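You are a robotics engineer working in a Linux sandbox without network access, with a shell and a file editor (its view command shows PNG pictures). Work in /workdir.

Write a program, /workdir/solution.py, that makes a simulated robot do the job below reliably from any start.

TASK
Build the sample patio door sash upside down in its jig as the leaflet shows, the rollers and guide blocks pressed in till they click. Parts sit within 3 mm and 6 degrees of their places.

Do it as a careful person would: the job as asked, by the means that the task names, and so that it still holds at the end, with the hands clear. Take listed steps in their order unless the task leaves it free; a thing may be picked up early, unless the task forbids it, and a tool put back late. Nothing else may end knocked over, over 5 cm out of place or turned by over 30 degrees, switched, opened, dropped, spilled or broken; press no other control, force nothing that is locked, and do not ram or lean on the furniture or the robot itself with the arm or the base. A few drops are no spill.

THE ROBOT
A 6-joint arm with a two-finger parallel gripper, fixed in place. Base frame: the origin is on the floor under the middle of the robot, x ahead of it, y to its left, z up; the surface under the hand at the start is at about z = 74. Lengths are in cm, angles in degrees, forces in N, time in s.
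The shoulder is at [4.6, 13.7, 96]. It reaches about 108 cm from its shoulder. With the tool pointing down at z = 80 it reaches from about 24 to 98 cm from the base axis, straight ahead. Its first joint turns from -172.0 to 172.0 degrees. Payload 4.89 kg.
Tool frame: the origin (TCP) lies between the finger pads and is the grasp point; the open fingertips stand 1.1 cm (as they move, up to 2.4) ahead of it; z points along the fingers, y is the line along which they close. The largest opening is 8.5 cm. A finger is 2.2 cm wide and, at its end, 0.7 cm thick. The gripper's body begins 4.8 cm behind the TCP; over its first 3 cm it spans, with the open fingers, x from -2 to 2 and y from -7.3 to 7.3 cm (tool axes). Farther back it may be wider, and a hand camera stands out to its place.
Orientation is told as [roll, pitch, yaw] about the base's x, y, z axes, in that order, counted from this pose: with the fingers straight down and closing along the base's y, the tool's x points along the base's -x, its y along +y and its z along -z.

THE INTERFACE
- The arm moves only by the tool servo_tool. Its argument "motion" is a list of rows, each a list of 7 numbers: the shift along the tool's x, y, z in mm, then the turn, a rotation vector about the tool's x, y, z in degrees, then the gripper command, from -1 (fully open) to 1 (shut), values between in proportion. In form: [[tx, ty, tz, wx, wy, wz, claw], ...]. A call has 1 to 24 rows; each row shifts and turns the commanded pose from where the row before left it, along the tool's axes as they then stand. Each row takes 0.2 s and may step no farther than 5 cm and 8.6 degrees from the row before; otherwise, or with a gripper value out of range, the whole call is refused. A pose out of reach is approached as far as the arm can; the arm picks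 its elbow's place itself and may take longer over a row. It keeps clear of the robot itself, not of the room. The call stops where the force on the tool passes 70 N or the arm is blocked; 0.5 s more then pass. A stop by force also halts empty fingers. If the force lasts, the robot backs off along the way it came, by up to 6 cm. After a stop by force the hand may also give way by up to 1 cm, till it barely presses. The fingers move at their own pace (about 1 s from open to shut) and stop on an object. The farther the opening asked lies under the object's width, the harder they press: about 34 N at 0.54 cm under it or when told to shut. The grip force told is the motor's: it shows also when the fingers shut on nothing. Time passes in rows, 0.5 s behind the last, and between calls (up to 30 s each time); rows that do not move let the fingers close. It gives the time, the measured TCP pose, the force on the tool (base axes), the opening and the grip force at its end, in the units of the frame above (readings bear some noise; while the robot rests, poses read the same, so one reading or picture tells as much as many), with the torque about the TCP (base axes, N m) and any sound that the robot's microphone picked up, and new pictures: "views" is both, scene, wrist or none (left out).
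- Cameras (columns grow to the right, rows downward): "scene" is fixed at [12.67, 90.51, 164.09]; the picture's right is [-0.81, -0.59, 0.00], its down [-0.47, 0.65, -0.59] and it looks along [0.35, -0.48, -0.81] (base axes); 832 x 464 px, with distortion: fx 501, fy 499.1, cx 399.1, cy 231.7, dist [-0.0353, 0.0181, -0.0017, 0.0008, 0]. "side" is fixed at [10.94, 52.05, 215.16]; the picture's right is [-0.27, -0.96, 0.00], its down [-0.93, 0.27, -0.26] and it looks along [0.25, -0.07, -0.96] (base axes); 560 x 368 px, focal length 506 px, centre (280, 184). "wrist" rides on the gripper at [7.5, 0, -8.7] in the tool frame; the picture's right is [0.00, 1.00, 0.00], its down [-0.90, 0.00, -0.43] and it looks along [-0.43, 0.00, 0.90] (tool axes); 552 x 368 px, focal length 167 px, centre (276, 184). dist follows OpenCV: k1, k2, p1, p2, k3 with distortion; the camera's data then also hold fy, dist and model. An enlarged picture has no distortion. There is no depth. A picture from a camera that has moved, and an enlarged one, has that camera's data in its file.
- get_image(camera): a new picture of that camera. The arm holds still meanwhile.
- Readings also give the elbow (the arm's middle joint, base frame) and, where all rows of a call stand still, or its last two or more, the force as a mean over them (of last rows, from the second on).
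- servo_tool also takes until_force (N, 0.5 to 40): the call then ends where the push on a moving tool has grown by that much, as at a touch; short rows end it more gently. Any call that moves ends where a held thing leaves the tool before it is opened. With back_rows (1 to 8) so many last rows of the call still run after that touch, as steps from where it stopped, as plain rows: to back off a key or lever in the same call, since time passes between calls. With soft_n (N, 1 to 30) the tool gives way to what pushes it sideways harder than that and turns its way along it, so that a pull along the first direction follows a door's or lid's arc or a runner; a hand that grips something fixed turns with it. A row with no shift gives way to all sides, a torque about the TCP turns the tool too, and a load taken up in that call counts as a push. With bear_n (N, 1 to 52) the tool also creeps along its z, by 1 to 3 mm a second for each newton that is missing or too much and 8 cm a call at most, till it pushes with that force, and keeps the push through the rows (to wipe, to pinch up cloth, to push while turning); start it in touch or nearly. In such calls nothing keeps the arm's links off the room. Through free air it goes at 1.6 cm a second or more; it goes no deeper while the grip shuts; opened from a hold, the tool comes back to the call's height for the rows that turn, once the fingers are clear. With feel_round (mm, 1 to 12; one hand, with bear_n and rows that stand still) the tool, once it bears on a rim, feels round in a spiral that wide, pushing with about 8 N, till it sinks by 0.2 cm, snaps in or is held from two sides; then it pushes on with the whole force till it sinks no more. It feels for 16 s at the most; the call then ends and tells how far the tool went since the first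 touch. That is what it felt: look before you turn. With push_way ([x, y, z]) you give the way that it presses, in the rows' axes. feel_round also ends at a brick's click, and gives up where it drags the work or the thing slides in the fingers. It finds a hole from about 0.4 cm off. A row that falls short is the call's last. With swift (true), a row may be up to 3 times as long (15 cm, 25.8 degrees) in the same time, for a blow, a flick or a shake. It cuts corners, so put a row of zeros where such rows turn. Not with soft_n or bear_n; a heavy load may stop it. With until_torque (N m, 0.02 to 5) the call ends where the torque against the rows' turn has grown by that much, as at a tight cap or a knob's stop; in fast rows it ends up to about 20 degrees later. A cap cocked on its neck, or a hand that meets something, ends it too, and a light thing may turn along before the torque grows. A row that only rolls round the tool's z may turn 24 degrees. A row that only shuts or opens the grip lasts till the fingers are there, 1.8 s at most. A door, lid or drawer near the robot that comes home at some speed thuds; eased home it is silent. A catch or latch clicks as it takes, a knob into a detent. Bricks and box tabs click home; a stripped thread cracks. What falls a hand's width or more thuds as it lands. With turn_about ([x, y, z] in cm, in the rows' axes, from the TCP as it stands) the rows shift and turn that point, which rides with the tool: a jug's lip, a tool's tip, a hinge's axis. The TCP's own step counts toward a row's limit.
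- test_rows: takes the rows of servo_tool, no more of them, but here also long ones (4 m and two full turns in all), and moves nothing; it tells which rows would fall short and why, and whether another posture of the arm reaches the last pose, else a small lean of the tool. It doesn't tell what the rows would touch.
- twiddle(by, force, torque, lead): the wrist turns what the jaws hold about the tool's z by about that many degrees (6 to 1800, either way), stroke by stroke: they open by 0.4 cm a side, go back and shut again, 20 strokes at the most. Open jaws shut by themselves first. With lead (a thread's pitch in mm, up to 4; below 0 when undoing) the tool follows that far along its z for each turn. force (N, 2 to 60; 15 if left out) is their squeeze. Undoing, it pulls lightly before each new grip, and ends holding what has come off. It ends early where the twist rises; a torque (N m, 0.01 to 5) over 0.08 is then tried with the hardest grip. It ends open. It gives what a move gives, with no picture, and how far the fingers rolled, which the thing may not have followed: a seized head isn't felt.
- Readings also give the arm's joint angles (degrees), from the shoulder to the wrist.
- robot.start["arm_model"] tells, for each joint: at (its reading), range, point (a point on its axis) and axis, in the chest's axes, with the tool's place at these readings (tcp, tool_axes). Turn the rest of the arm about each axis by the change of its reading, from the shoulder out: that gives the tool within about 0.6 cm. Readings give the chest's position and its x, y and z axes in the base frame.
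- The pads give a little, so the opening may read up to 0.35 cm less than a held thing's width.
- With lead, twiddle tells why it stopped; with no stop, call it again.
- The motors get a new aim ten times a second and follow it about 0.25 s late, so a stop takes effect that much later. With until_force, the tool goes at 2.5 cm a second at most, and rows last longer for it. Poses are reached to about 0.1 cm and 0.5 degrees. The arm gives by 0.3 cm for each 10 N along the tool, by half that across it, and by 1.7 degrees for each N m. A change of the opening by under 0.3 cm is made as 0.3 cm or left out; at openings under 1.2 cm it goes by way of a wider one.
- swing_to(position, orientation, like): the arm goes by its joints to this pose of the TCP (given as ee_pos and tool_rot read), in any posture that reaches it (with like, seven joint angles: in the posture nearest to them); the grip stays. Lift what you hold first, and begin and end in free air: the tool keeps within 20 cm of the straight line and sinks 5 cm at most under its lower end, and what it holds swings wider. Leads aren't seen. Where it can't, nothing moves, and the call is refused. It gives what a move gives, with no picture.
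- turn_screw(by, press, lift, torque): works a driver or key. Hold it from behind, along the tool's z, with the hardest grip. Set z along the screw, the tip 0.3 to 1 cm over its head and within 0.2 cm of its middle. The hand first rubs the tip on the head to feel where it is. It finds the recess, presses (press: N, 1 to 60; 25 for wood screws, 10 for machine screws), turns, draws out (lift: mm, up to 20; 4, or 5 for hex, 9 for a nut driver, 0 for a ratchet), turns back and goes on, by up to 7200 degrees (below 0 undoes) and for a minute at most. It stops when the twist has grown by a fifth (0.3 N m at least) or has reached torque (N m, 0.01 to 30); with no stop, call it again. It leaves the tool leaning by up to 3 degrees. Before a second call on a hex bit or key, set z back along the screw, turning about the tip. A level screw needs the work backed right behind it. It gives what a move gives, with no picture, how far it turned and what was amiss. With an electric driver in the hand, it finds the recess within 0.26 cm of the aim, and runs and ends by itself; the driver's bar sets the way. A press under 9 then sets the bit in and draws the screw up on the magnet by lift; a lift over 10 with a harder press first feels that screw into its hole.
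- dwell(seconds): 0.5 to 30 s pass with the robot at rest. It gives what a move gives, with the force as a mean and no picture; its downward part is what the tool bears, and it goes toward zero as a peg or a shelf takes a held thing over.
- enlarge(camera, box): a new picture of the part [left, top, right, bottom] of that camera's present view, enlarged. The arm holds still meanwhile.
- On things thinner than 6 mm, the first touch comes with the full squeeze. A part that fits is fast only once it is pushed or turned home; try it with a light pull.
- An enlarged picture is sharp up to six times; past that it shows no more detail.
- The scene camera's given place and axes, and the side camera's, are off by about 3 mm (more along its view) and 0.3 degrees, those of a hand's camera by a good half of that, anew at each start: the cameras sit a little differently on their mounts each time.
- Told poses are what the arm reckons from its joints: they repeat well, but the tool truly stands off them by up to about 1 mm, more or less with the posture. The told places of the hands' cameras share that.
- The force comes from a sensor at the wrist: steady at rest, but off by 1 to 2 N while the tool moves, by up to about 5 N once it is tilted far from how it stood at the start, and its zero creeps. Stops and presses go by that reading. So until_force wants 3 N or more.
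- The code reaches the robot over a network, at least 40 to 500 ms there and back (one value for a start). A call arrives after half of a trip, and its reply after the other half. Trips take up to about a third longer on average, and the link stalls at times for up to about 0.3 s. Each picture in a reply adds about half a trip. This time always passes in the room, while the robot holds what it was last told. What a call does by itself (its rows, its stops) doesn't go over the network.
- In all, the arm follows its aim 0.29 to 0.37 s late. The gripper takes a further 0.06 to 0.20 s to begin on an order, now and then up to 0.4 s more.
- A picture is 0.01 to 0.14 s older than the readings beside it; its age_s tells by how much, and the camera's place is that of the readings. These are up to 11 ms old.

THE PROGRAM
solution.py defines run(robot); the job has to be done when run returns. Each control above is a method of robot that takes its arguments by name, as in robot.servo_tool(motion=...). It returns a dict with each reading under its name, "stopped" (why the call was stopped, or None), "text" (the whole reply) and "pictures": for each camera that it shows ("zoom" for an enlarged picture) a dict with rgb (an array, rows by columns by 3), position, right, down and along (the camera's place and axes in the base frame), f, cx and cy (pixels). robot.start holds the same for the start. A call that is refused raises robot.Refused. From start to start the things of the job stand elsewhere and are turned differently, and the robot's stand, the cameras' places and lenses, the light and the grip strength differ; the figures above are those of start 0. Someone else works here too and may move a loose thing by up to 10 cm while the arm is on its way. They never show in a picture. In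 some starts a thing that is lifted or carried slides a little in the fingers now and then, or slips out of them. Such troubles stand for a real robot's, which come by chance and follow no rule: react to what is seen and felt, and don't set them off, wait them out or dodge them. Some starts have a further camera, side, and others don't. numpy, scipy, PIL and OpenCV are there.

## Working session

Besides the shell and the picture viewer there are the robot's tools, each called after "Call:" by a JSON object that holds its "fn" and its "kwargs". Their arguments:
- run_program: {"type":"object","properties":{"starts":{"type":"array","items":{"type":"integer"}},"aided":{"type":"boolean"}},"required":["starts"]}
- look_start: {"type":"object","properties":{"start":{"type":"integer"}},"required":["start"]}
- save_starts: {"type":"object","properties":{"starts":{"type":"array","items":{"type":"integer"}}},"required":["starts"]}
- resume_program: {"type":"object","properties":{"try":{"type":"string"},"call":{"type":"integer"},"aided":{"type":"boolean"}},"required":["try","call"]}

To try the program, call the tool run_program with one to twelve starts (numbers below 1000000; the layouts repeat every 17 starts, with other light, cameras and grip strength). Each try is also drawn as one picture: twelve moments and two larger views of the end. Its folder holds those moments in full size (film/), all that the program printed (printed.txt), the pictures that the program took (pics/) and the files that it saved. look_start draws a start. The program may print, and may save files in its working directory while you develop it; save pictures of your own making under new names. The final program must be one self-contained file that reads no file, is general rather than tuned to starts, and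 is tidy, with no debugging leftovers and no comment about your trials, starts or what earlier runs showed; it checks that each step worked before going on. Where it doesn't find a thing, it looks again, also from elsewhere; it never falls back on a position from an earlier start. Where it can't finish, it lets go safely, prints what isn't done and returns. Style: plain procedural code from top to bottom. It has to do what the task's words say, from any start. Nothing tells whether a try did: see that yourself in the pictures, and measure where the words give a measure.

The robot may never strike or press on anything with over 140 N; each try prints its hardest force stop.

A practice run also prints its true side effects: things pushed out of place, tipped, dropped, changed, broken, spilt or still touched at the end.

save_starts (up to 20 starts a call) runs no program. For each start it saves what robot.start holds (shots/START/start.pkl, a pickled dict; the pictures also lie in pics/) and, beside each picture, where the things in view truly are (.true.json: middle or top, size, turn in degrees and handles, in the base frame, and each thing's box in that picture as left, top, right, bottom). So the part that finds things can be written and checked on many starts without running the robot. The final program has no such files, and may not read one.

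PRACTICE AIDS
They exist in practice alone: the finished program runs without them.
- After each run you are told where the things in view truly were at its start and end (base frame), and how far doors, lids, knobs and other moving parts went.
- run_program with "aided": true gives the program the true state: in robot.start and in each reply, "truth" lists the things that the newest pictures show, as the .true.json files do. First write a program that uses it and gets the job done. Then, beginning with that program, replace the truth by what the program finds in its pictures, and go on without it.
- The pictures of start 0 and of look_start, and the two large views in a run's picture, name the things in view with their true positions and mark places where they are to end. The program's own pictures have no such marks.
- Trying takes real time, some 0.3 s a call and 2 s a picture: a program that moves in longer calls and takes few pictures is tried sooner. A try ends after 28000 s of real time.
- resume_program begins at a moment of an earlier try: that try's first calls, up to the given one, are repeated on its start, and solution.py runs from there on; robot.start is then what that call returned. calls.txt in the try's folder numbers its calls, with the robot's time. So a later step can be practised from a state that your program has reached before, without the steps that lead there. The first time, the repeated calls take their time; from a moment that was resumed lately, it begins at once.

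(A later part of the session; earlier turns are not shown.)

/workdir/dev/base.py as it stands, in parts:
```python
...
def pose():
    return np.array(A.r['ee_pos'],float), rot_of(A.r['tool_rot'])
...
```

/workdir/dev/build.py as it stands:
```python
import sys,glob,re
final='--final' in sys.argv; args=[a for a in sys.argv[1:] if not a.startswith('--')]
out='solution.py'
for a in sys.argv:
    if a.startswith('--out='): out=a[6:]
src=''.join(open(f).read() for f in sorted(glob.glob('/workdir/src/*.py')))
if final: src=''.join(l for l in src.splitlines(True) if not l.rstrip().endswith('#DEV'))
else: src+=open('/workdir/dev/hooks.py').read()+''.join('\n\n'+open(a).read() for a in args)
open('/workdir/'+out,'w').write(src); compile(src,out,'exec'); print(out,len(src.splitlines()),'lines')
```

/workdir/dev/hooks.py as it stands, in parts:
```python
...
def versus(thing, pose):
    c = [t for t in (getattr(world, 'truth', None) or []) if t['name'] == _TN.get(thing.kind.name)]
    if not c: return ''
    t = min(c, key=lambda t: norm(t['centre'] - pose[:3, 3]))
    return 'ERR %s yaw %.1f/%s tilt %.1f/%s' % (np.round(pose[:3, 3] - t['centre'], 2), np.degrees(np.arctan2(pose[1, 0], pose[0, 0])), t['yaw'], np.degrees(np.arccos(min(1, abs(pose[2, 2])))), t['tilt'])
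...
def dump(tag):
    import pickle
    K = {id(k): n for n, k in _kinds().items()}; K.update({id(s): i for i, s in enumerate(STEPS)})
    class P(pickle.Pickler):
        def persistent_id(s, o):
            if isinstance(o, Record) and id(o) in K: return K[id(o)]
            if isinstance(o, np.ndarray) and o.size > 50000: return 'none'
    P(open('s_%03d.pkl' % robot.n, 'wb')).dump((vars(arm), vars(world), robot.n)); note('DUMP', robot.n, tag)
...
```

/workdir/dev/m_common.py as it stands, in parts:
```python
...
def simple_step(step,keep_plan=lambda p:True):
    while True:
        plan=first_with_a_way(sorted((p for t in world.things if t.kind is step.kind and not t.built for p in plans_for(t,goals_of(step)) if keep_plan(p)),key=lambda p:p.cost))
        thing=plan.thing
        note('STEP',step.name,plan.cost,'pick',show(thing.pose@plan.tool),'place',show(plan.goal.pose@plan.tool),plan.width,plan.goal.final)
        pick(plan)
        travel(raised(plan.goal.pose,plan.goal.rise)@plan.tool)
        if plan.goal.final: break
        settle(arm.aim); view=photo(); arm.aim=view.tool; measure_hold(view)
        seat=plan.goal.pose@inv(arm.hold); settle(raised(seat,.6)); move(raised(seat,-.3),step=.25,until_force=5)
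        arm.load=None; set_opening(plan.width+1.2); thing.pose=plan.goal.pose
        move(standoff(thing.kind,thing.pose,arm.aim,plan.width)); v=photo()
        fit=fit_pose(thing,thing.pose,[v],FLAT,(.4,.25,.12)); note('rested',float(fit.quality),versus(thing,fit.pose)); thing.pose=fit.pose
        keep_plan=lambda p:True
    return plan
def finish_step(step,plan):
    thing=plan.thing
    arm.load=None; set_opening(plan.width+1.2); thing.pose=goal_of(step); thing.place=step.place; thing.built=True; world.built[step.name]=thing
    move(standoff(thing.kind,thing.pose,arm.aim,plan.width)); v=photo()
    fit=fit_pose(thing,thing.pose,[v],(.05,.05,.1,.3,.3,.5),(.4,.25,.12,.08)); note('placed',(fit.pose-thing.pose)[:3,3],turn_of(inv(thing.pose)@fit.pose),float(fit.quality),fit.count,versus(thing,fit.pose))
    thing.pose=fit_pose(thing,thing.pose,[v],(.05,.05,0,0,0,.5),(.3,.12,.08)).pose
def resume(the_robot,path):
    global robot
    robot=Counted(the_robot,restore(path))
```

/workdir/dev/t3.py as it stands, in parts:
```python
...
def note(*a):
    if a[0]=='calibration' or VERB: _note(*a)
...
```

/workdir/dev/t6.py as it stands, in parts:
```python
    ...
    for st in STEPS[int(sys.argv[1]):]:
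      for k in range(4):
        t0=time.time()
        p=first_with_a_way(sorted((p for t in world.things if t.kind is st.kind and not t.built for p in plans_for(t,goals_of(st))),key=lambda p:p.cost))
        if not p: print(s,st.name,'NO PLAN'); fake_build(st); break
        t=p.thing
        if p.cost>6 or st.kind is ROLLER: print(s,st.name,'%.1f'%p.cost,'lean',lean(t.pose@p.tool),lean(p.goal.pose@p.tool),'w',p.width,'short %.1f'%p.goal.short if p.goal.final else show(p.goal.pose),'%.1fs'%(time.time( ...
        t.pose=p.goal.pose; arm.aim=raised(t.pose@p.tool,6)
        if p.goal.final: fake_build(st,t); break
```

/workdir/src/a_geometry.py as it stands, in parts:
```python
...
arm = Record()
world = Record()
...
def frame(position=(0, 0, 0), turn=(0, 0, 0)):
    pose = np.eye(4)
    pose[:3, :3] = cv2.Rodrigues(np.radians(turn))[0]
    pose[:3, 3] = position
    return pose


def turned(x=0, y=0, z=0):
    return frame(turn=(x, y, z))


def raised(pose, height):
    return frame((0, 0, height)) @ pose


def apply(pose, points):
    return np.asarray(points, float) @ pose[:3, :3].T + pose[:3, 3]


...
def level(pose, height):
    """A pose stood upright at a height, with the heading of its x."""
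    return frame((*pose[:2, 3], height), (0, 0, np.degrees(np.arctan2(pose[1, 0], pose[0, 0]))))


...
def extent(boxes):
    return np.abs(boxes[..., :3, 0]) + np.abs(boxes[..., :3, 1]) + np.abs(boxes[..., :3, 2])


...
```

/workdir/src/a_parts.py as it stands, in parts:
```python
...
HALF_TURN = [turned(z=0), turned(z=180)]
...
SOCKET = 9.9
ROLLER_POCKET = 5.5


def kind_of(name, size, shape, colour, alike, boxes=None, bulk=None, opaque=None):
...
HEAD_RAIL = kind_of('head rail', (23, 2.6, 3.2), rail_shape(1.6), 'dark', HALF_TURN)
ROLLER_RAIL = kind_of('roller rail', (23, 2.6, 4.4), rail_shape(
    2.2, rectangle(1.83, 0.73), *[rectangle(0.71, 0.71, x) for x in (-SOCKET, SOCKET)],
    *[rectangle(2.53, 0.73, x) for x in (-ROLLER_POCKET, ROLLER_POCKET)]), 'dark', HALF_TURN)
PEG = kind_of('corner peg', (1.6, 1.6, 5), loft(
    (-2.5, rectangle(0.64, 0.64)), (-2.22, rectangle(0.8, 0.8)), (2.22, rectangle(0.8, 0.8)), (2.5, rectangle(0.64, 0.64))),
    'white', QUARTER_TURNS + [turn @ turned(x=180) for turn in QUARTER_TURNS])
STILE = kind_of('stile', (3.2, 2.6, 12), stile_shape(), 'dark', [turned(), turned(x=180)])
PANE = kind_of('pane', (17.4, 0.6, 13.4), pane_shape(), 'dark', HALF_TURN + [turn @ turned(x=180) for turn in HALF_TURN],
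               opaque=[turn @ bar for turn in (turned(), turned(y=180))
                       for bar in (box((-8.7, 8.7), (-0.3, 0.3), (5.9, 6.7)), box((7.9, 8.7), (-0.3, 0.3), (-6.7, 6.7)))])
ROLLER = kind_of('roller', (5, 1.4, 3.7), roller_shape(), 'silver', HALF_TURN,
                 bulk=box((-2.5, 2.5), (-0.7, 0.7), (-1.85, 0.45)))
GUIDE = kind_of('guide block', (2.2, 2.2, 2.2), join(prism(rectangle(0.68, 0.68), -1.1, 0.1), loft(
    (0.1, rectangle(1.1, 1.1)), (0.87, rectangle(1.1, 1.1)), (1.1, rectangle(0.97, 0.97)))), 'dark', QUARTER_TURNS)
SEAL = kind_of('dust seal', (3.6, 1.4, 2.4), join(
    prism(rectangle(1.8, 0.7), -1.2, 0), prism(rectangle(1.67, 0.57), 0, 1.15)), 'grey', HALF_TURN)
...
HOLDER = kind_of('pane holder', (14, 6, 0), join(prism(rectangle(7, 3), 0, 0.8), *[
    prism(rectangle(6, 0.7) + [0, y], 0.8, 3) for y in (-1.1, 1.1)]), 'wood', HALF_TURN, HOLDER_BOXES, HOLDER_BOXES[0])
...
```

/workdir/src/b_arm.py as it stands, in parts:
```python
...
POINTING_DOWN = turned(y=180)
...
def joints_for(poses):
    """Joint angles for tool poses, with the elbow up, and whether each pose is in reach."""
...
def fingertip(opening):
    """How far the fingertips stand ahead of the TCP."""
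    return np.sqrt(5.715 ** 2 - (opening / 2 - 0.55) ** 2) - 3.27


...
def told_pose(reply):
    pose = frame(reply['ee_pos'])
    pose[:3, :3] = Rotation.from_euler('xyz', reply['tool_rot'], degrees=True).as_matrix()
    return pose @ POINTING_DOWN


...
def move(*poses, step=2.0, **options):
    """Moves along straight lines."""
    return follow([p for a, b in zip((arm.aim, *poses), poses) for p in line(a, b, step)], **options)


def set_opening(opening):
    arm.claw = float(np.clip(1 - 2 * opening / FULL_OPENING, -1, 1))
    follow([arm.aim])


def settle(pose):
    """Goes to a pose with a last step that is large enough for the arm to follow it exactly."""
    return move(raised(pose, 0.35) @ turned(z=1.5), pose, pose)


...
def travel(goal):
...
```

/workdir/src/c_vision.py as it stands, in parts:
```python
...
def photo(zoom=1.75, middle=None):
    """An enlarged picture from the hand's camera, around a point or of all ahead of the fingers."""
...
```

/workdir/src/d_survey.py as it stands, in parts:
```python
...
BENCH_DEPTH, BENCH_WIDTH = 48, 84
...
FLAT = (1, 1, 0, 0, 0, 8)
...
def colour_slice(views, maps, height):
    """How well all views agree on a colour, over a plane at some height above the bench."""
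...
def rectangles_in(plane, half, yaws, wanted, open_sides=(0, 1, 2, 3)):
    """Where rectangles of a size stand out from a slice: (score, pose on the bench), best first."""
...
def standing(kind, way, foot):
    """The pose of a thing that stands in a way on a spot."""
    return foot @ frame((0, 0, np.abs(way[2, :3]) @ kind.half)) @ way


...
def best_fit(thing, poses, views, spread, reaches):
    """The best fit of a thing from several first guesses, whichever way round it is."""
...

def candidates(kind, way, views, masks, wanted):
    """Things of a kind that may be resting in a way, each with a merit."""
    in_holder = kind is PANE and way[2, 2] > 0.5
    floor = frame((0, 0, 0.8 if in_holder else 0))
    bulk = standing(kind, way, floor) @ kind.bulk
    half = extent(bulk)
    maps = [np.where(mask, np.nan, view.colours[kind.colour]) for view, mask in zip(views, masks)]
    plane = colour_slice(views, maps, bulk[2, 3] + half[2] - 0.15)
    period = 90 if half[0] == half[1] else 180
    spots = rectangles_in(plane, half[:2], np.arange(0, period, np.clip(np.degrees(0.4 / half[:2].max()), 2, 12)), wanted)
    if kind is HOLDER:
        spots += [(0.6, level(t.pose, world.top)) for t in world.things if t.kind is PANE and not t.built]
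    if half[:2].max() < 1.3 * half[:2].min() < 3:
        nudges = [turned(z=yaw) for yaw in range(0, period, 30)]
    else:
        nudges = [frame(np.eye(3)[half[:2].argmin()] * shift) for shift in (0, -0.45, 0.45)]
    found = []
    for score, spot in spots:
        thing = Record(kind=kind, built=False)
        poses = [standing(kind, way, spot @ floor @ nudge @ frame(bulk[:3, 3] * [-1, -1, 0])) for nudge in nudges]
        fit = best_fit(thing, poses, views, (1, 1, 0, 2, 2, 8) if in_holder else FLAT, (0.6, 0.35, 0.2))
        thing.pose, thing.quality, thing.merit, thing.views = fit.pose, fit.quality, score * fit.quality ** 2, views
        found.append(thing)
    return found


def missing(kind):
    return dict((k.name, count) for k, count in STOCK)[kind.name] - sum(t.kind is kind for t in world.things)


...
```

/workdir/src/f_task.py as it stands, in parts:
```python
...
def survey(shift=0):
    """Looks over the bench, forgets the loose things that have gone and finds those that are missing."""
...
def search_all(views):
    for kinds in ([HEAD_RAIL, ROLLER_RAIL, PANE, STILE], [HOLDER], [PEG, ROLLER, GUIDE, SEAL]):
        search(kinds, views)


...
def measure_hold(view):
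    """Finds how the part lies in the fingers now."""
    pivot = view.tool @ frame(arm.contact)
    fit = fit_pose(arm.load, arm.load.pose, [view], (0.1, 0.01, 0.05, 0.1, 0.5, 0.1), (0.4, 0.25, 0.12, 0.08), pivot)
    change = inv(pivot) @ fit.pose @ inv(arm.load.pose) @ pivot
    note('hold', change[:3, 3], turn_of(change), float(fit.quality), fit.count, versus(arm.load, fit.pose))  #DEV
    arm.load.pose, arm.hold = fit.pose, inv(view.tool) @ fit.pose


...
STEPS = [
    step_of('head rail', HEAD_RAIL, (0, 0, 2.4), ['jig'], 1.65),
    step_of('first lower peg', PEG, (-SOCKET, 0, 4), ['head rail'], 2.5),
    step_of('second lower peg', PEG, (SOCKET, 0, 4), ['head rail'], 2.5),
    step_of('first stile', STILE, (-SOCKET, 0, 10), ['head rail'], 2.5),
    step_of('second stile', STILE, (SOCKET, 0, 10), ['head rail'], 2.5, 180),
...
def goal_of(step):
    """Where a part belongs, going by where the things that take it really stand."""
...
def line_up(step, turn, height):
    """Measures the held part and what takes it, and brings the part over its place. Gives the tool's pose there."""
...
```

```bash
cd /workdir && python3 - <<'EOF'
p='/workdir/src/d_survey.py'; s=open(p).read()
i=s.index('def candidates'); j=s.index('def missing')
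s=s[:i]+'''def candidates(kind, way, views, masks, wanted):
    """Things of a kind that may be resting in a way, each with a merit."""
    bulk = standing(kind, way, np.eye(4)) @ kind.bulk
    half = extent(bulk)
    maps = [np.where(mask, np.nan, view.colours[kind.colour]) for view, mask in zip(views, masks)]
    plane = colour_slice(views, maps, bulk[2, 3] + half[2] - 0.15)
    period = 90 if half[0] == half[1] else 180
    spots = rectangles_in(plane, half[:2], np.arange(0, period, np.clip(np.degrees(0.4 / half[:2].max()), 2, 12)), wanted)
    if half[:2].max() < 1.3 * half[:2].min() < 3:
        nudges = [turned(z=yaw) for yaw in range(0, period, 30)]
    else:
        nudges = [frame(np.eye(3)[half[:2].argmin()] * shift) for shift in (0, -0.45, 0.45)]
    upright_pane = kind is PANE and way[2, 2] > 0.5
    if upright_pane:
        spots += [(0.8, raised(t.pose, HOLDER_FLOOR)) for t in world.things if t.kind is HOLDER]
        nudges = [frame((shift, 0, 0), (lean, 0, 0)) for shift in (0, -0.8, 0.8) for lean in (-2, 2)]
    found = []
    for score, spot in spots:
        thing = Record(kind=kind, built=False)
        poses = [standing(kind, way, spot @ nudge @ frame(bulk[:3, 3] * [-1, -1, 0])) for nudge in nudges]
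        fit = best_fit(thing, poses, views, (1, 1, 0, 2, 2, 8) if upright_pane else FLAT, (0.6, 0.35, 0.2))
        thing.pose, thing.quality, thing.merit, thing.views = fit.pose, fit.quality, score * fit.quality ** 2, views
        if abs(apply(inv(world.bench), fit.pose[:3, 3])[0]) < BENCH_DEPTH / 2 - 0.3:
            found.append(thing)
    return found


'''+s[j:]
open(p,'w').write(s)
p='/workdir/src/a_parts.py'; s=open(p).read()
s=s.replace("ROLLER_POCKET = 5.5\n","ROLLER_POCKET = 5.5\nHOLDER_FLOOR = 0.8\n")
open(p,'w').write(s)
p='/workdir/src/f_task.py'; s=open(p).read()
s=s.replace("([HEAD_RAIL, ROLLER_RAIL, PANE, STILE], [HOLDER], [PEG, ROLLER, GUIDE, SEAL])","([HOLDER], [HEAD_RAIL, ROLLER_RAIL, PANE, STILE], [PEG, ROLLER, GUIDE, SEAL])")
open(p,'w').write(s)
EOF
(python3 dev/t3.py -v 0 1 2 3 4 5 6 7 8 > /tmp/a.txt &  python3 dev/t3.py -v 9 10 11 12 13 14 15 16 > /tmp/b.txt; wait; cat /tmp/a.txt /tmp/b.txt | grep -E 'cand pane|^[0-9]' )
```

```text
   cand pane holder [57.63 67.47 73.99] [ 0.   0.  89.9] 0.76 0.28 1
   cand pane [57.4  67.49 81.48] [-2.6 -0.1 90. ] 0.78 0.49 1
0 [58.65 42.54 73.99] [ 0.  0. 90.] []
   cand pane holder [64.35 74.47 74.  ] [ 0.   0.  85.5] 0.75 0.29 1
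   cand pane [64.15 74.49 81.5 ] [-2.7  0.1 85.4] 0.77 0.47 1
   cand pane [42.31 35.65 80.7 ] [-2.9 -0.7 84.8] 0.35 0.05 0
1 [58.51 47.39 74.  ] [ 0.  0. 90.] []
   cand pane holder [70.66 60.15 73.94] [  0.    0.  100.2] 0.70 0.28 1
   cand pane [70.51 60.12 81.44] [-2.9  0.3 99.8] 0.72 0.41 1
2 [63.52 32.61 73.94] [ 0.   0.  90.1] []
   cand pane holder [78.92 62.32 73.93] [ 0.   0.  90.9] 0.83 0.38 1
   cand pane [78.72 62.32 81.43] [-2.4  0.1 90.7] 0.81 0.52 1
   cand pane [55.69 57.09 82.63] [-114.9   90.     0. ] 0.33 0.04 0
3 [73.52 32.55 73.93] [ 0.  0. 90.] []
   cand pane holder [67.8  69.01 74.01] [ 0.   0.  87.9] 0.79 0.28 1
   cand pane [67.58 68.99 81.5 ] [-2.4  0.  87.9] 0.82 0.54 1
   cand pane [46.82 67.75 80.7 ] [-2.3  1.6 90. ] 0.32 0.04 0
4 [63.49 37.61 74.01] [ 0.  0. 90.] []
   cand pane holder [79.18 72.68 73.95] [ 0.   0.  65.3] 0.62 0.18 1
   cand pane [78.97 72.72 81.45] [-2.5  0.1 65. ] 0.70 0.39 1
5 [73.54 47.57 73.95] [ 0.  0. 90.] []
   cand pane holder [56.75 67.01 73.99] [  0.    0.  109.6] 0.80 0.34 1
   cand pane [56.55 66.95 81.49] [ -2.5   0.2 109.7] 0.79 0.49 1
6 [58.48 42.44 73.99] [ 0.  0. 90.] []
   cand pane holder [68.95 60.04 73.96] [ 0.  0. 90.] 0.71 0.26 1
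   cand pane [68.79 60.05 81.45] [-3.   0.2 89.8] 0.72 0.42 1
7 [63.46 32.52 73.96] [ 0.  0. 90.] ['corner peg e0.08 yaw-0 up1.0 q0.59']
   cand pane holder [76.   62.38 73.99] [ 0.   0.  81.1] 0.80 0.30 1
   cand pane [75.77 62.39 81.49] [-2.4 -0.  81.1] 0.82 0.53 1
8 [73.42 37.58 73.99] [ 0.  0. 90.] []
   cand pane holder [66.3  64.13 73.98] [ 0.   0.  83.3] 0.76 0.26 1
   cand pane [66.13 64.16 81.48] [-2.7  0.1 83.2] 0.78 0.49 1
9 [63.5  37.52 73.98] [ 0.  0. 90.] []
   cand pane holder [75.49 62.58 73.96] [ 0.  0. 97.] 0.77 0.35 1
   cand pane [75.32 62.56 81.45] [-2.8  0.2 96.6] 0.74 0.43 1
10 [68.49 37.61 73.96] [ 0.  0. 90.] []
   cand pane holder [63.71 68.08 73.96] [ 0.   0.  57.8] 0.78 0.23 1
   cand pane [63.52 68.21 81.46] [-2.2  0.  57.8] 0.77 0.47 1
11 [68.42 42.52 73.96] [ 0.  0. 90.] []
   cand pane holder [74.4  62.83 73.99] [ 0.   0.  92.6] 0.49 0.13 1
   cand pane [74.47 62.83 81.48] [-2.8  0.2 89.5] 0.76 0.46 1
12 [68.52 37.58 73.99] [ 0.  0. 90.] []
   cand pane holder [73.61 79.5  73.98] [ 0.   0.  91.4] 0.74 0.27 1
   cand pane [73.43 79.51 81.48] [-2.9  0.  91.1] 0.73 0.43 1
13 [68.49 47.52 73.98] [ 0.  0. 90.] []
   cand pane holder [65.03 69.1  73.95] [ 0.   0.  92.9] 0.77 0.29 1
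   cand pane [64.85 69.11 81.44] [-2.8  0.3 92.6] 0.77 0.48 1
14 [63.45 37.5  73.95] [ 0.   0.  90.1] []
   cand pane holder [83.42 61.01 73.99] [ 0.   0.  81.7] 0.79 0.32 1
   cand pane [83.21 61.01 81.49] [-2.6  0.  81.6] 0.80 0.52 1
15 [78.51 32.51 73.99] [ 0.   0.  89.9] []
   cand pane holder [69.5  65.23 73.98] [ 0.   0.  86.6] 0.79 0.33 1
   cand pane [69.29 65.23 81.47] [-2.5  0.1 86.6] 0.80 0.51 1
16 [63.58 37.52 73.98] [ 0.  0. 90.] []
```

```bash
cd /workdir && python3 - <<'EOF'
p='/workdir/src/d_survey.py'; s=open(p).read()
s=s.replace("""for shift in (0, -0.45, 0.45)]
""","""for shift in (0, -0.45, 0.45)]
        nudges += [turned(z=yaw) for yaw in (-3, 3) if half[:2].max() > 4]
""")
open(p,'w').write(s)
p='/workdir/src/f_task.py'; s=open(p).read()
s=s.replace("(0.1, 0.01, 0.05, 0.1, 0.5, 0.1), (0.4, 0.25, 0.12, 0.08)","(0.1, 0.04, 0.05, 0.1, 0.5, 0.3), (0.4, 0.25, 0.12, 0.08, 0.05)")
s=s.replace("""    settle(arm.aim)
    view = photo()
    arm.aim = view.tool
    measure_hold(view)
""","""    settle(arm.aim)
    foot = apply(goal_of(step), (0, 0, step.depth + 1 - step.kind.half[2]))
    view = photo(3, foot) if step.kind.half[0] < 3 else photo()
    arm.aim = view.tool
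    measure_hold(view)
""")
open(p,'w').write(s)
EOF
cat > dev/m_b.py <<'EOF'
def probe(seat,step,offs):
    for dx,dy,dyaw in offs:
        J=level(world.jig.pose,0); J[:3,3]=goal_of(step)[:3,3]
        s=J@frame((dx,dy,0),(0,0,dyaw))@inv(J)@seat
        settle(raised(s,step.depth+.3)); move(raised(s,step.depth-.6),step=.1,until_force=4)
        r=arm.reply; note('PROBE',step.name,dx,dy,dyaw,'in %.2f'%(step.depth-(r['ee_pos'][2]-s[2,3])),r['ft_force'],bool(r['stopped']),(inv(J)@told_pose(r))[:2,3]-(inv(J)@seat)[:2,3])
        move(raised(s,step.depth+.4))
def press(step,plan):
    thing=plan.thing; short=plan.goal.short
    set_opening(0); top=goal_of(step)@frame((0,0,step.kind.half[2]+fingertip(0)))@POINTING_DOWN
    P=np.array([raised(top,3)@t for t in HALF_TURN]); top=raised(P[np.abs(joints_for(P)[0][:,5]-joints_for(arm.aim)[0][0,5]).argmin()],-3)
    travel(raised(top,short+2.5)); photo(3,thing.pose[:3,3]+[0,0,1])
    for f in (4,6,8,10,10):
        move(raised(top,-2),step=.15,until_force=f); note('PRESS',f,arm.reply['ee_pos'][2]-top[2,3],arm.reply['ft_force'],versus(thing,thing.pose))
    move(raised(top,3)); v=photo(3,thing.pose[:3,3]+[0,0,1]); note('pressed',versus(thing,thing.pose))
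def run(the_robot):
    resume(the_robot,'/workdir/runs/018_start1/s_173.pkl')
    for step in (STEPS[11],STEPS[9],STEPS[13]):
        plan=simple_step(step,lambda p:step.kind is not ROLLER or not p.goal.final)
        seat=line_up(step,plan.goal.turn,step.depth+.5); dump(step.name)
        probe(seat,step,[(0,0,0),(.08,0,0),(.16,0,0),(-.08,0,0),(-.16,0,0),(0,.08,0),(0,.16,0),(0,-.08,0),(0,-.16,0),(0,0,3)])
        move(raised(seat,step.depth+1)); seat=line_up(step,plan.goal.turn,step.depth+.5)
        move(raised(seat,plan.goal.short-.1),step=.15,until_force=6); note('MISS',arm.reply['ee_pos'][2]-seat[2,3],'short',plan.goal.short)
        finish_step(step,plan); press(step,plan); dump(step.name)
EOF
python3 dev/build.py dev/m_common.py dev/m_b.py; tail -3 runs/018_start1/calls.txt | cut -c1-200
```

```text
solution.py 1262 lines
171 326.6 s servo_tool
172 328.4 s servo_tool
173 328.6 s enlarge
```

Call:
{"fn": "resume_program", "kwargs": {"try": "018_start1", "call": 173, "aided": true}}

```text
start 1: the program crashed; ended at 348 s after 9 calls; force stops 0; side effects: none; picture: runs/020_start1/film.png
truly, at the start (base frame, cm): head rail middle [50.6, 76.7, 75.6], turned 83.0 degrees; corner peg middle [45.0, 73.8, 76.5], turned -115.0 degrees; corner peg middle [57.5, 78.8, 76.5], turned 100.0 degrees; corner peg middle [45.3, 49.3, 76.5], turned -143.0 degrees; corner peg middle [53.1, 40.8, 76.5], turned 173.0 degrees; sash stile middle [50.4, 47.7, 80.0], turned 116.0 degrees; sash stile middle [70.0, 20.8, 80.0], turned 102.0 degrees; acrylic pane middle [64.1, 74.6, 81.5], turned -94.0 degrees; roller rail middle [44.1, 34.3, 76.2], turned -95.0 degrees; dust seal middle [78.2, 17.5, 75.2], turned -78.0 degrees; sash roller middle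 [49.4, 16.3, 74.7], turned 65.0 degrees; guide block middle [73.5, 36.6, 75.1], turned 131.0 degrees; sash roller middle [57.1, 17.3, 74.7], turned -7.0 degrees; guide block middle [58.2, 26.1, 75.1], turned 56.0 degrees
truly, at the end (base frame, cm): head rail middle [58.5, 47.5, 76.4], turned -90.0 degrees; corner peg middle [58.5, 37.6, 77.9], turned -180.0 degrees; corner peg middle [58.6, 57.5, 89.9], turned 90.0 degrees; corner peg middle [58.5, 37.6, 89.9], turned 180.0 degrees; sash stile middle [58.5, 37.6, 84.0], turned 90.0 degrees; sash stile middle [58.6, 57.5, 84.0], turned -90.0 degrees; acrylic pane middle [58.5, 47.5, 83.9], turned -90.0 degrees; roller rail middle [58.6, 47.6, 92.2], turned -90.0 degrees; dust seal middle [78.2, 17.5, 75.2], turned -78.0 degrees; sash roller middle [49.4, 16.3, 74.7], turned 65.0 degrees; guide block middle [73.5, 36.6, 75.1], turned 131.0 degrees; sash roller middle [57.1, 17.3, 74.7], turned -7.0 degrees; guide block middle [59.3, 32.2, 75.1], turned 75.0 degrees; leaflet middle [76.1, 64.2, 88.7], turned -91.0 degrees
Traceback (most recent call last):
  File "solution.py", line 1257, in run
    plan=simple_step(step,lambda p:step.kind is not ROLLER or not p.goal.final)
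  File "solution.py", line 1219, in simple_step
    travel(raised(plan.goal.pose,plan.goal.rise)@plan.tool)
    ~~~~~~^^^^^^^^^^^^^^^^^^^^^^^^^^^^^^^^^^^^^^^^^^^^^^^^^
  File "solution.py", line 422, in travel
    if not follow(poses):
           ~~~~~~^^^^^^^
  File "solution.py", line 350, in follow
    raise Trouble(f'the {name} slipped out of the fingers')
<run_path>.Trouble: the guide block slipped out of the fingers
```

```bash
cd /workdir && cat runs/020_start1/o.txt | cut -c1-330
```

```text
[3] STEP first guide block 3.09 pick [58.22 25.92 77.41] [180.    0.   55.3] place [58.48 37.56 97.21] [180.    0.   89.5] 2.20 True
[3]   servo 1  t332.5 [58.61, 47.58, 99.25] [0.0, 0.1, -90.5] F[-0.7, -0.5, -0.7] w4.16  
[3]   servo 13  t336.0 [58.17, 26.05, 81.37] [-0.3, -0.1, -124.5] F[-0.7, -0.2, -0.6] w4.16  
[3]   servo 3  t337.4 [58.16, 26.05, 81.37] [-0.3, -0.1, -124.9] F[-0.7, -0.6, -0.2] w4.16  
[3] look guide block [58.2  25.96 75.09] [ 0.   0.  55.6] 0.72 shift [0.04 0.32] ERR [ 0.   -0.14 -0.01] yaw 55.6/56.0 tilt 0.0/0
[3]   servo 3  t339.2 [58.16, 25.98, 81.37] [-0.1, 0.2, -124.2] F[-0.6, -0.6, -0.5] w4.16  
[3]   servo 9 {'until_force': 8} t341.9 [58.24, 26.03, 77.4] [-0.1, 0.2, -124.2] F[-0.4, -0.3, 0.0] w4.16  
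[3]   servo 1  t343.6 [58.26, 26.04, 77.37] [-0.1, 0.3, -124.2] F[-0.3, -0.8, -0.2] w2.2  
[3]   servo 2  t344.8 [58.22, 26.02, 78.84] [-0.1, 0.3, -124.3] F[-1.1, 0.9, -0.5] w2.2  
[3]   servo 13  t347.9 [58.44, 37.33, 102.58] [0.2, 0.2, -91.1] F[-0.4, -0.8, -0.6] w0.0 stopped in row 10: the held thing left the tool; the commanded pose is now the measured on heard: thud
```

```bash
cd /workdir && python3 - <<'EOF'
p='/workdir/dev/m_b.py'; s=open(p).read()
s=s.replace("""        plan=simple_step(step,lambda p:step.kind is not ROLLER or not p.goal.final)
        seat=line_up(step,plan.goal.turn,step.depth+.5); dump(step.name)
""","""        for k in range(4):
            try:
                plan=simple_step(step,lambda p:step.kind is not ROLLER or not p.goal.final or p.thing.pose[2,2]>.9)
                seat=line_up(step,plan.goal.turn,step.depth+.5); world.plan=plan; dump(step.name); break
            except Trouble as e:
                note('TROUBLE',e); set_opening(6); move(raised(arm.aim,2)); survey()
""")
open(p,'w').write(s)
EOF
python3 dev/build.py dev/m_common.py dev/m_b.py
```

```text
solution.py 1266 lines
```

Call:
{"fn": "resume_program", "kwargs": {"try": "018_start1", "call": 173, "aided": true}}

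```text
start 1: the program ran to its end; ended at 774 s after 240 calls; force stops 0; side effects: none; picture: runs/021_start1/film.png
truly, at the start (base frame, cm): head rail middle [50.6, 76.7, 75.6], turned 83.0 degrees; corner peg middle [45.0, 73.8, 76.5], turned -115.0 degrees; corner peg middle [57.5, 78.8, 76.5], turned 100.0 degrees; corner peg middle [45.3, 49.3, 76.5], turned -143.0 degrees; corner peg middle [53.1, 40.8, 76.5], turned 173.0 degrees; sash stile middle [50.4, 47.7, 80.0], turned 116.0 degrees; sash stile middle [70.0, 20.8, 80.0], turned 102.0 degrees; acrylic pane middle [64.1, 74.6, 81.5], turned -94.0 degrees; roller rail middle [44.1, 34.3, 76.2], turned -95.0 degrees; dust seal middle [78.2, 17.5, 75.2], turned -78.0 degrees; sash roller middle [49.4, 16.3, 74.7], turned 65.0 degrees; guide block middle [73.5, 36.6, 75.1], turned 131.0 degrees; sash roller middle [57.1, 17.3, 74.7], turned -7.0 degrees; guide block middle [58.2, 26.1, 75.1], turned 56.0 degrees
truly, at the end (base frame, cm): head rail middle [58.5, 47.5, 76.4], turned -90.0 degrees; sash stile middle [58.6, 37.7, 84.0], turned 90.0 degrees; sash stile middle [58.6, 57.5, 84.0], turned -90.0 degrees; acrylic pane middle [58.6, 47.6, 83.9], turned -90.0 degrees; roller rail middle [58.6, 47.6, 92.2], turned -90.0 degrees; dust seal middle [58.6, 47.6, 94.4], turned -90.0 degrees; sash roller middle [58.6, 42.1, 94.0], turned 89.0 degrees; guide block middle [73.5, 36.6, 75.1], turned 131.0 degrees; sash roller middle [57.1, 17.3, 74.7], turned -7.0 degrees; guide block middle [58.5, 37.7, 94.4], turned 89.0 degrees; leaflet middle [76.1, 64.2, 88.7], turned -91.0 degrees; pane holder middle [64.3, 74.6, 75.5], turned -94.0 degrees
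```

```bash
cd /workdir && grep -E -v '\]   servo|cand' runs/021_start1/o.txt | cut -c1-200; grep heard runs/021_start1/o.txt | cut -c1-260
```

```text
[2] STEP first guide block 3.09 pick [58.22 25.92 77.41] [180.    0.   55.3] place [58.48 37.56 97.21] [180.    0.   89.5] 2.20 True
[2] look guide block [58.19 25.95 75.09] [ 0.   0.  55.7] 0.72 shift [0.04 0.36] ERR [-0.01 -0.15 -0.01] yaw 55.7/56.0 tilt 0.0/0
[2] hold [ 0.   -0.04  0.02] [-0.    0.14  0.03] 0.68 101 ERR [-0.06 -0.08 -0.04] yaw 89.5/90.0 tilt 0.5/0
[2] base roller rail [0.02 0.01 0.  ] 0.02 0.83 102 ERR [-0.02 -0.13 -0.01] yaw 89.6/-90.0 tilt 0.0/0
[2] DUMP 185 first guide block
[2] PROBE first guide block 0 0 0 in 0.62 [-0.4, 0.1, -0.5] False [0.06 0.01]
[2] PROBE first guide block 0.08 0 0 in 0.66 [-1.1, -0.4, -0.4] False [0.11 0.06]
[2] PROBE first guide block 0.16 0 0 in 0.57 [-0.8, -0.4, -0.5] False [0.19 0.04]
[2] PROBE first guide block -0.08 0 0 in 0.61 [-1.3, 0.2, -0.3] False [-0.04  0.01]
[2] PROBE first guide block -0.16 0 0 in 0.57 [-0.5, 0.7, -0.7] False [-0.05 -0.  ]
[2] PROBE first guide block 0 0.08 0 in 0.58 [-0.8, -0.2, -0.2] False [0.05 0.06]
[2] PROBE first guide block 0 0.16 0 in 0.57 [-0.7, -0.2, -0.4] False [0.03 0.14]
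[3] PROBE first guide block 0 -0.08 0 in 0.59 [-1.2, -0.9, -0.3] False [ 0.04 -0.06]
[3] PROBE first guide block 0 -0.16 0 in 0.00 [-0.5, -0.4, 0.0] True [ 0.1  -0.17]
[3] PROBE first guide block 0 0 3 in 0.65 [-1.0, -0.6, -0.8] False [0.06 0.04]
[3] hold [-0.01 -0.    0.01] [0.01 0.34 0.04] 0.74 103 ERR [-0.02 -0.15 -0.06] yaw 89.6/90.0 tilt 0.3/1
[3] base roller rail [-0.03 -0.03  0.  ] 0.01 0.86 102 ERR [-0.05 -0.06 -0.01] yaw 89.5/-90.0 tilt 0.0/0
[3] MISS 0.54 short 0.60
[3] placed [ 0.05 -0.04  0.08] [ 0.01 -0.02 -0.11] 0.68 48 ERR [ 0.02 -0.19 -0.03] yaw 89.4/89.0 tilt 0.0/0
[3] PRESS 4 0.12 [-0.9, -0.4, 0.9] ERR [ 0.02 -0.22 -0.11] yaw 89.5/89.0 tilt 0.0/0
[3] PRESS 6 0.12 [-1.1, -0.4, 0.8] ERR [ 0.02 -0.22 -0.11] yaw 89.5/89.0 tilt 0.0/0
[3] PRESS 8 0.12 [-0.9, -0.4, 1.2] ERR [-0.08 -0.22 -0.11] yaw 89.5/89.0 tilt 0.0/0
[3] PRESS 10 0.12 [-1.1, -0.2, 1.4] ERR [-0.08 -0.22 -0.11] yaw 89.5/89.0 tilt 0.0/0
[3] PRESS 10 0.12 [-1.0, -0.4, 1.4] ERR [-0.08 -0.22 -0.11] yaw 89.5/89.0 tilt 0.0/0
[3] pressed ERR [-0.08 -0.22 -0.11] yaw 89.5/89.0 tilt 0.0/0
[3] DUMP 233 first guide block
[12] STEP first roller 16.55 pick [50.41 15.7  76.51] [180.   30.  -25.7] place [42.42 34.91 76.89] [180. -60. -30.] 5.00 False
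[12] look roller [49.52 16.23 74.69] [90.   0.  65.1] 0.70 shift [0.1  0.81] ERR [ 0.12 -0.07 -0.01] yaw 65.1/65.0 tilt 90.0/90
[12] TROUBLE the roller slipped out of the fingers
[22] STEP first roller 15.02 pick [44.35 23.94 76.39] [180.   45.  169.5] place [44.   32.3  76.84] [180. -45.  90.] 5.00 False
[22] look roller [45.31 23.78 74.69] [-90.   0.  80.] 0.70 shift [0.03 0.49] ERR [-0.09 -0.12 -0.01] yaw 80.0/79.0 tilt 90.0/90
[22] hold [-0.15  0.01 -0.02] [ 0.    0.22 -0.01] 0.54 30 ERR [-0.02 -0.13  0.01] yaw 0.1/0.0 tilt 0.2/1
[22] rested 0.70 ERR [-0.04 -0.07  0.04] yaw -0.3/0.0 tilt 0.0/0
[27] STEP first roller 2.16 pick [44.06 34.03 79.18] [180.    0.  179.7] place [58.51 41.94 97.28] [-180.     0.   -90.5] 0.84 True
[27] look roller [44.12 33.97 75.84] [0. 0. 0.] 0.77 shift [0.09 0.33] ERR [ 0.02 -0.13  0.04] yaw 0.0/0.0 tilt 0.0/0
[27] hold [ 0.08 -0.03 -0.06] [-0.01 -0.68  0.06] 0.75 84 ERR [ 0.08 -0.1   0.06] yaw 89.5/90.0 tilt 0.7/0
[27] base roller rail [0.07 0.01 0.  ] 0.10 0.86 64 ERR [ 0.03 -0.05 -0.01] yaw 89.6/-90.0 tilt 0.0/0
[27] DUMP 289 first roller
[27] PROBE first roller 0 0 0 in 0.59 [-1.1, -0.7, -0.5] False [0.05 0.02]
[27] PROBE first roller 0.08 0 0 in 0.58 [-0.8, -0.5, -0.9] False [0.12 0.01]
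[27] PROBE first roller 0.16 0 0 in 0.58 [-1.4, -1.1, -1.1] False [0.16 0.04]
[27] PROBE first roller -0.08 0 0 in 0.58 [-1.3, -0.1, -0.4] False [0.01 0.03]
[27] PROBE first roller -0.16 0 0 in 0.59 [-0.9, 0.8, -0.7] False [-0.11  0.01]
[27] PROBE first roller 0 0.08 0 in 0.65 [-1.4, -0.2, -1.1] False [0.04 0.11]
[27] PROBE first roller 0 0.16 0 in 0.61 [-0.8, -0.1, -1.2] False [0.04 0.15]
[27] PROBE first roller 0 -0.08 0 in 0.63 [-0.7, -0.3, -0.5] False [ 0.02 -0.03]
[27] PROBE first roller 0 -0.16 0 in 0.58 [-1.6, 0.2, -0.7] False [ 0.04 -0.09]
[27] PROBE first roller 0 0 3 in -0.24 [-0.6, -0.5, 0.2] True [0.11 0.05]
[27] hold [ 0.08 -0.01 -0.01] [ 0.02 -0.62 -0.12] 0.70 87 ERR [ 0.09 -0.21  0.35] yaw 89.8/90.0 tilt 0.6/3
[27] base roller rail [0.04 0.04 0.  ] 0.10 0.81 63 ERR [ 0.07 -0.11 -0.01] yaw 89.7/-90.0 tilt 0.0/0
[27] MISS 0.45 short 0.00
[27] placed [-0.    0.06  0.09] [-0.02  0.01 -0.24] 0.91 42 ERR [ 0.04 -0.15  0.03] yaw 89.5/89.0 tilt 0.0/0
[27] PRESS 4 0.02 [-0.5, -0.4, 1.0] ERR [ 0.04 -0.16 -0.06] yaw 89.5/89.0 tilt 0.0/0
[27] PRESS 6 0.02 [-0.7, -0.3, 1.0] ERR [ 0.04 -0.16 -0.06] yaw 89.5/89.0 tilt 0.0/0
[27] PRESS 8 0.02 [-0.8, -0.3, 1.5] ERR [ 0.04 -0.16 -0.06] yaw 89.5/89.0 tilt 0.0/0
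[27] PRESS 10 0.02 [-0.6, -0.4, 1.3] ERR [ 0.04 -0.16 -0.06] yaw 89.5/89.0 tilt 0.0/0
[27] PRESS 10 0.02 [0.0, 0.2, 1.3] ERR [ 0.04 -0.16 -0.06] yaw 89.5/89.0 tilt 0.0/0
[27] pressed ERR [ 0.04 -0.16 -0.06] yaw 89.5/89.0 tilt 0.0/0
[27] DUMP 337 first roller
[30] STEP dust seal 14.86 pick [77.26 17.08 77.55] [-180.    30.  -168.1] place [43.49 47.12 77.55] [-180.   30. -120.] 3.34 False
[31] look dust seal [78.33 17.34 75.19] [  0.    0.  101.8] 0.67 shift [0.09 0.16] ERR [ 0.13 -0.16 -0.01] yaw 101.8/-78.0 tilt 0.0/0
[31] hold [ 0.08 -0.02 -0.01] [ 0.    0.1  -0.04] 0.64 39 ERR [0.12 0.02 0.05] yaw 150.2/-30.0 tilt 0.5/3
[31] rested 0.72 ERR [ 0.08 -0.03 -0.01] yaw 149.7/-30.0 tilt 0.0/0
[31] STEP dust seal 2.68 pick [44.08 47.97 77.63] [180.    0.  -30.3] place [58.67 47.49 97.13] [-180.     0.   -90.3] 1.14 True
[31] look dust seal [43.96 47.94 75.19] [  0.   0. 150.] 0.73 shift [0.13 0.37] ERR [-0.04 -0.06 -0.01] yaw 150.0/-30.0 tilt 0.0/0
[31] hold [-0.03 -0.03 -0.04] [ 0.01  0.08 -0.23] 0.57 96 ERR [ 0.05 -0.    0.01] yaw 90.1/-90.0 tilt 0.3/2
[31] base roller rail [-0.    0.04  0.  ] 0.06 0.88 86 ERR [ 0.06 -0.07 -0.01] yaw 89.8/-90.0 tilt 0.0/0
[31] DUMP 365 dust seal
[31] PROBE dust seal 0 0 0 in 0.59 [-0.7, -0.2, -0.6] False [0.12 0.06]
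[31] PROBE dust seal 0.08 0 0 in 0.58 [-0.5, -0.4, -0.5] False [0.17 0.02]
[31] PROBE dust seal 0.16 0 0 in 0.60 [-0.5, -1.1, -0.7] False [0.24 0.02]
[31] PROBE dust seal -0.08 0 0 in 0.65 [-0.7, 0.0, -0.9] False [0.08 0.03]
[31] PROBE dust seal -0.16 0 0 in 0.64 [-0.9, 0.4, 0.4] False [-0.03 -0.01]
[31] PROBE dust seal 0 0.08 0 in 0.64 [-0.7, -0.5, -0.3] False [0.11 0.08]
[31] PROBE dust seal 0 0.16 0 in 0.60 [-0.1, -0.1, 0.2] False [0.11 0.17]
[31] PROBE dust seal 0 -0.08 0 in 0.64 [-1.0, -0.2, -0.6] False [ 0.12 -0.02]
[31] PROBE dust seal 0 -0.16 0 in 0.63 [-0.7, -0.5, -0.6] False [ 0.12 -0.08]
[31] PROBE dust seal 0 0 3 in -0.01 [-0.8, -0.7, 0.0] True [ 0.14 -0.03]
[31] hold [ 0.05 -0.01 -0.02] [-0.02  0.24  0.23] 0.56 81 ERR [ 0.1  -0.04  0.16] yaw 89.4/-91.0 tilt 0.3/2
[31] base roller rail [ 0.01 -0.02  0.  ] 0.02 0.89 84 ERR [ 0.07 -0.09 -0.01] yaw 89.8/-90.0 tilt 0.0/0
[31] MISS 0.23 short 0.30
[31] placed [-0.04  0.    0.01] [-0.05 -0.02 -0.01] 0.73 49 ERR [ 0.03 -0.09 -0.01] yaw 89.8/-90.0 tilt 0.1/0
[31] PRESS 4 -0.02 [-0.8, -0.5, 0.5] ERR [ 0.03 -0.08 -0.01] yaw 89.8/-90.0 tilt 0.0/0
[31] PRESS 6 -0.02 [-0.9, -0.1, 0.4] ERR [ 0.03 -0.08 -0.01] yaw 89.8/-90.0 tilt 0.0/0
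[31] PRESS 8 -0.02 [-0.9, -0.3, 0.5] ERR [ 0.03 -0.08 -0.01] yaw 89.8/-90.0 tilt 0.0/0
[31] PRESS 10 -0.02 [-1.1, -0.3, 0.8] ERR [ 0.03 -0.08 -0.01] yaw 89.8/-90.0 tilt 0.0/0
[31] PRESS 10 -0.02 [-1.3, -0.4, 0.8] ERR [ 0.03 -0.08 -0.01] yaw 89.8/-90.0 tilt 0.0/0
[31] pressed ERR [ 0.03 -0.08 -0.01] yaw 89.8/-90.0 tilt 0.0/0
[31] DUMP 413 dust seal
```

```bash
cd /workdir && cat > dev/m_c.py <<'EOF'
def run(the_robot):
    resume(the_robot,'/workdir/runs/021_start1/s_413.pkl')
    for step in (STEPS[13],STEPS[9],STEPS[11]):
        thing=world.built[step.name]
        top=goal_of(step)@frame((0,0,step.kind.half[2]+fingertip(0)))@POINTING_DOWN
        P=np.array([raised(top,3)@t for t in HALF_TURN]); top=raised(P[np.abs(joints_for(P)[0][:,5]-joints_for(arm.aim)[0][0,5]).argmin()],-3)
        travel(raised(top,2.5)); photo(5,thing.pose[:3,3]+[0,0,1])
        for f in (10,15,20,26,33,40)[:1 if step.kind is SEAL else 9]:
            move(raised(top,-2),step=.15,until_force=f); note('PRESS',f,arm.reply['ee_pos'][2]-top[2,3],arm.reply['ft_force'],versus(thing,thing.pose)); note(arm.reply['text'].replace('\n',' | ')[-900:] if f==10 and step.kind is SEAL else '')
        move(raised(top,2.5)); v=photo(5,thing.pose[:3,3]+[0,0,1]); note('pressed',versus(thing,thing.pose))
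EOF
python3 dev/build.py dev/m_common.py dev/m_c.py
```

```text
solution.py 1248 lines
```

Call:
{"fn": "resume_program", "kwargs": {"try": "021_start1", "call": 413, "aided": true}}

```text
start 1: the program ran to its end; ended at 860 s after 29 calls; force stops 1, the hardest at 70 N; side effects: ss roller0 on the floor; picture: runs/022_start1/film.png
truly, at the start (base frame, cm): head rail middle [50.6, 76.7, 75.6], turned 83.0 degrees; corner peg middle [45.0, 73.8, 76.5], turned -115.0 degrees; corner peg middle [57.5, 78.8, 76.5], turned 100.0 degrees; corner peg middle [45.3, 49.3, 76.5], turned -143.0 degrees; corner peg middle [53.1, 40.8, 76.5], turned 173.0 degrees; sash stile middle [50.4, 47.7, 80.0], turned 116.0 degrees; sash stile middle [70.0, 20.8, 80.0], turned 102.0 degrees; acrylic pane middle [64.1, 74.6, 81.5], turned -94.0 degrees; roller rail middle [44.1, 34.3, 76.2], turned -95.0 degrees; dust seal middle [78.2, 17.5, 75.2], turned -78.0 degrees; sash roller middle [49.4, 16.3, 74.7], turned 65.0 degrees; guide block middle [73.5, 36.6, 75.1], turned 131.0 degrees; sash roller middle [57.1, 17.3, 74.7], turned -7.0 degrees; guide block middle [58.2, 26.1, 75.1], turned 56.0 degrees
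truly, at the end (base frame, cm): head rail middle [58.5, 47.6, 76.4], turned -90.0 degrees; sash stile middle [58.5, 37.7, 84.0], turned 90.0 degrees; sash stile middle [58.5, 57.5, 84.0], turned -90.0 degrees; acrylic pane middle [58.5, 47.6, 83.9], turned -90.0 degrees; roller rail middle [58.5, 47.6, 92.2], turned -90.0 degrees; dust seal middle [78.2, 17.5, 75.2], turned -78.0 degrees; sash roller middle [28.2, 8.9, 0.7], turned -145.0 degrees; guide block middle [73.5, 36.6, 75.1], turned 131.0 degrees; sash roller middle [57.1, 17.3, 74.7], turned -7.0 degrees; guide block middle [58.5, 37.7, 94.3], turned 90.0 degrees; leaflet middle [76.1, 64.2, 88.7], turned -91.0 degrees; oil bottle middle [67.0, 0.7, 78.9], turned -90.0 degrees; pane holder middle [64.3, 74.6, 75.5], turned -94.0 degrees
```

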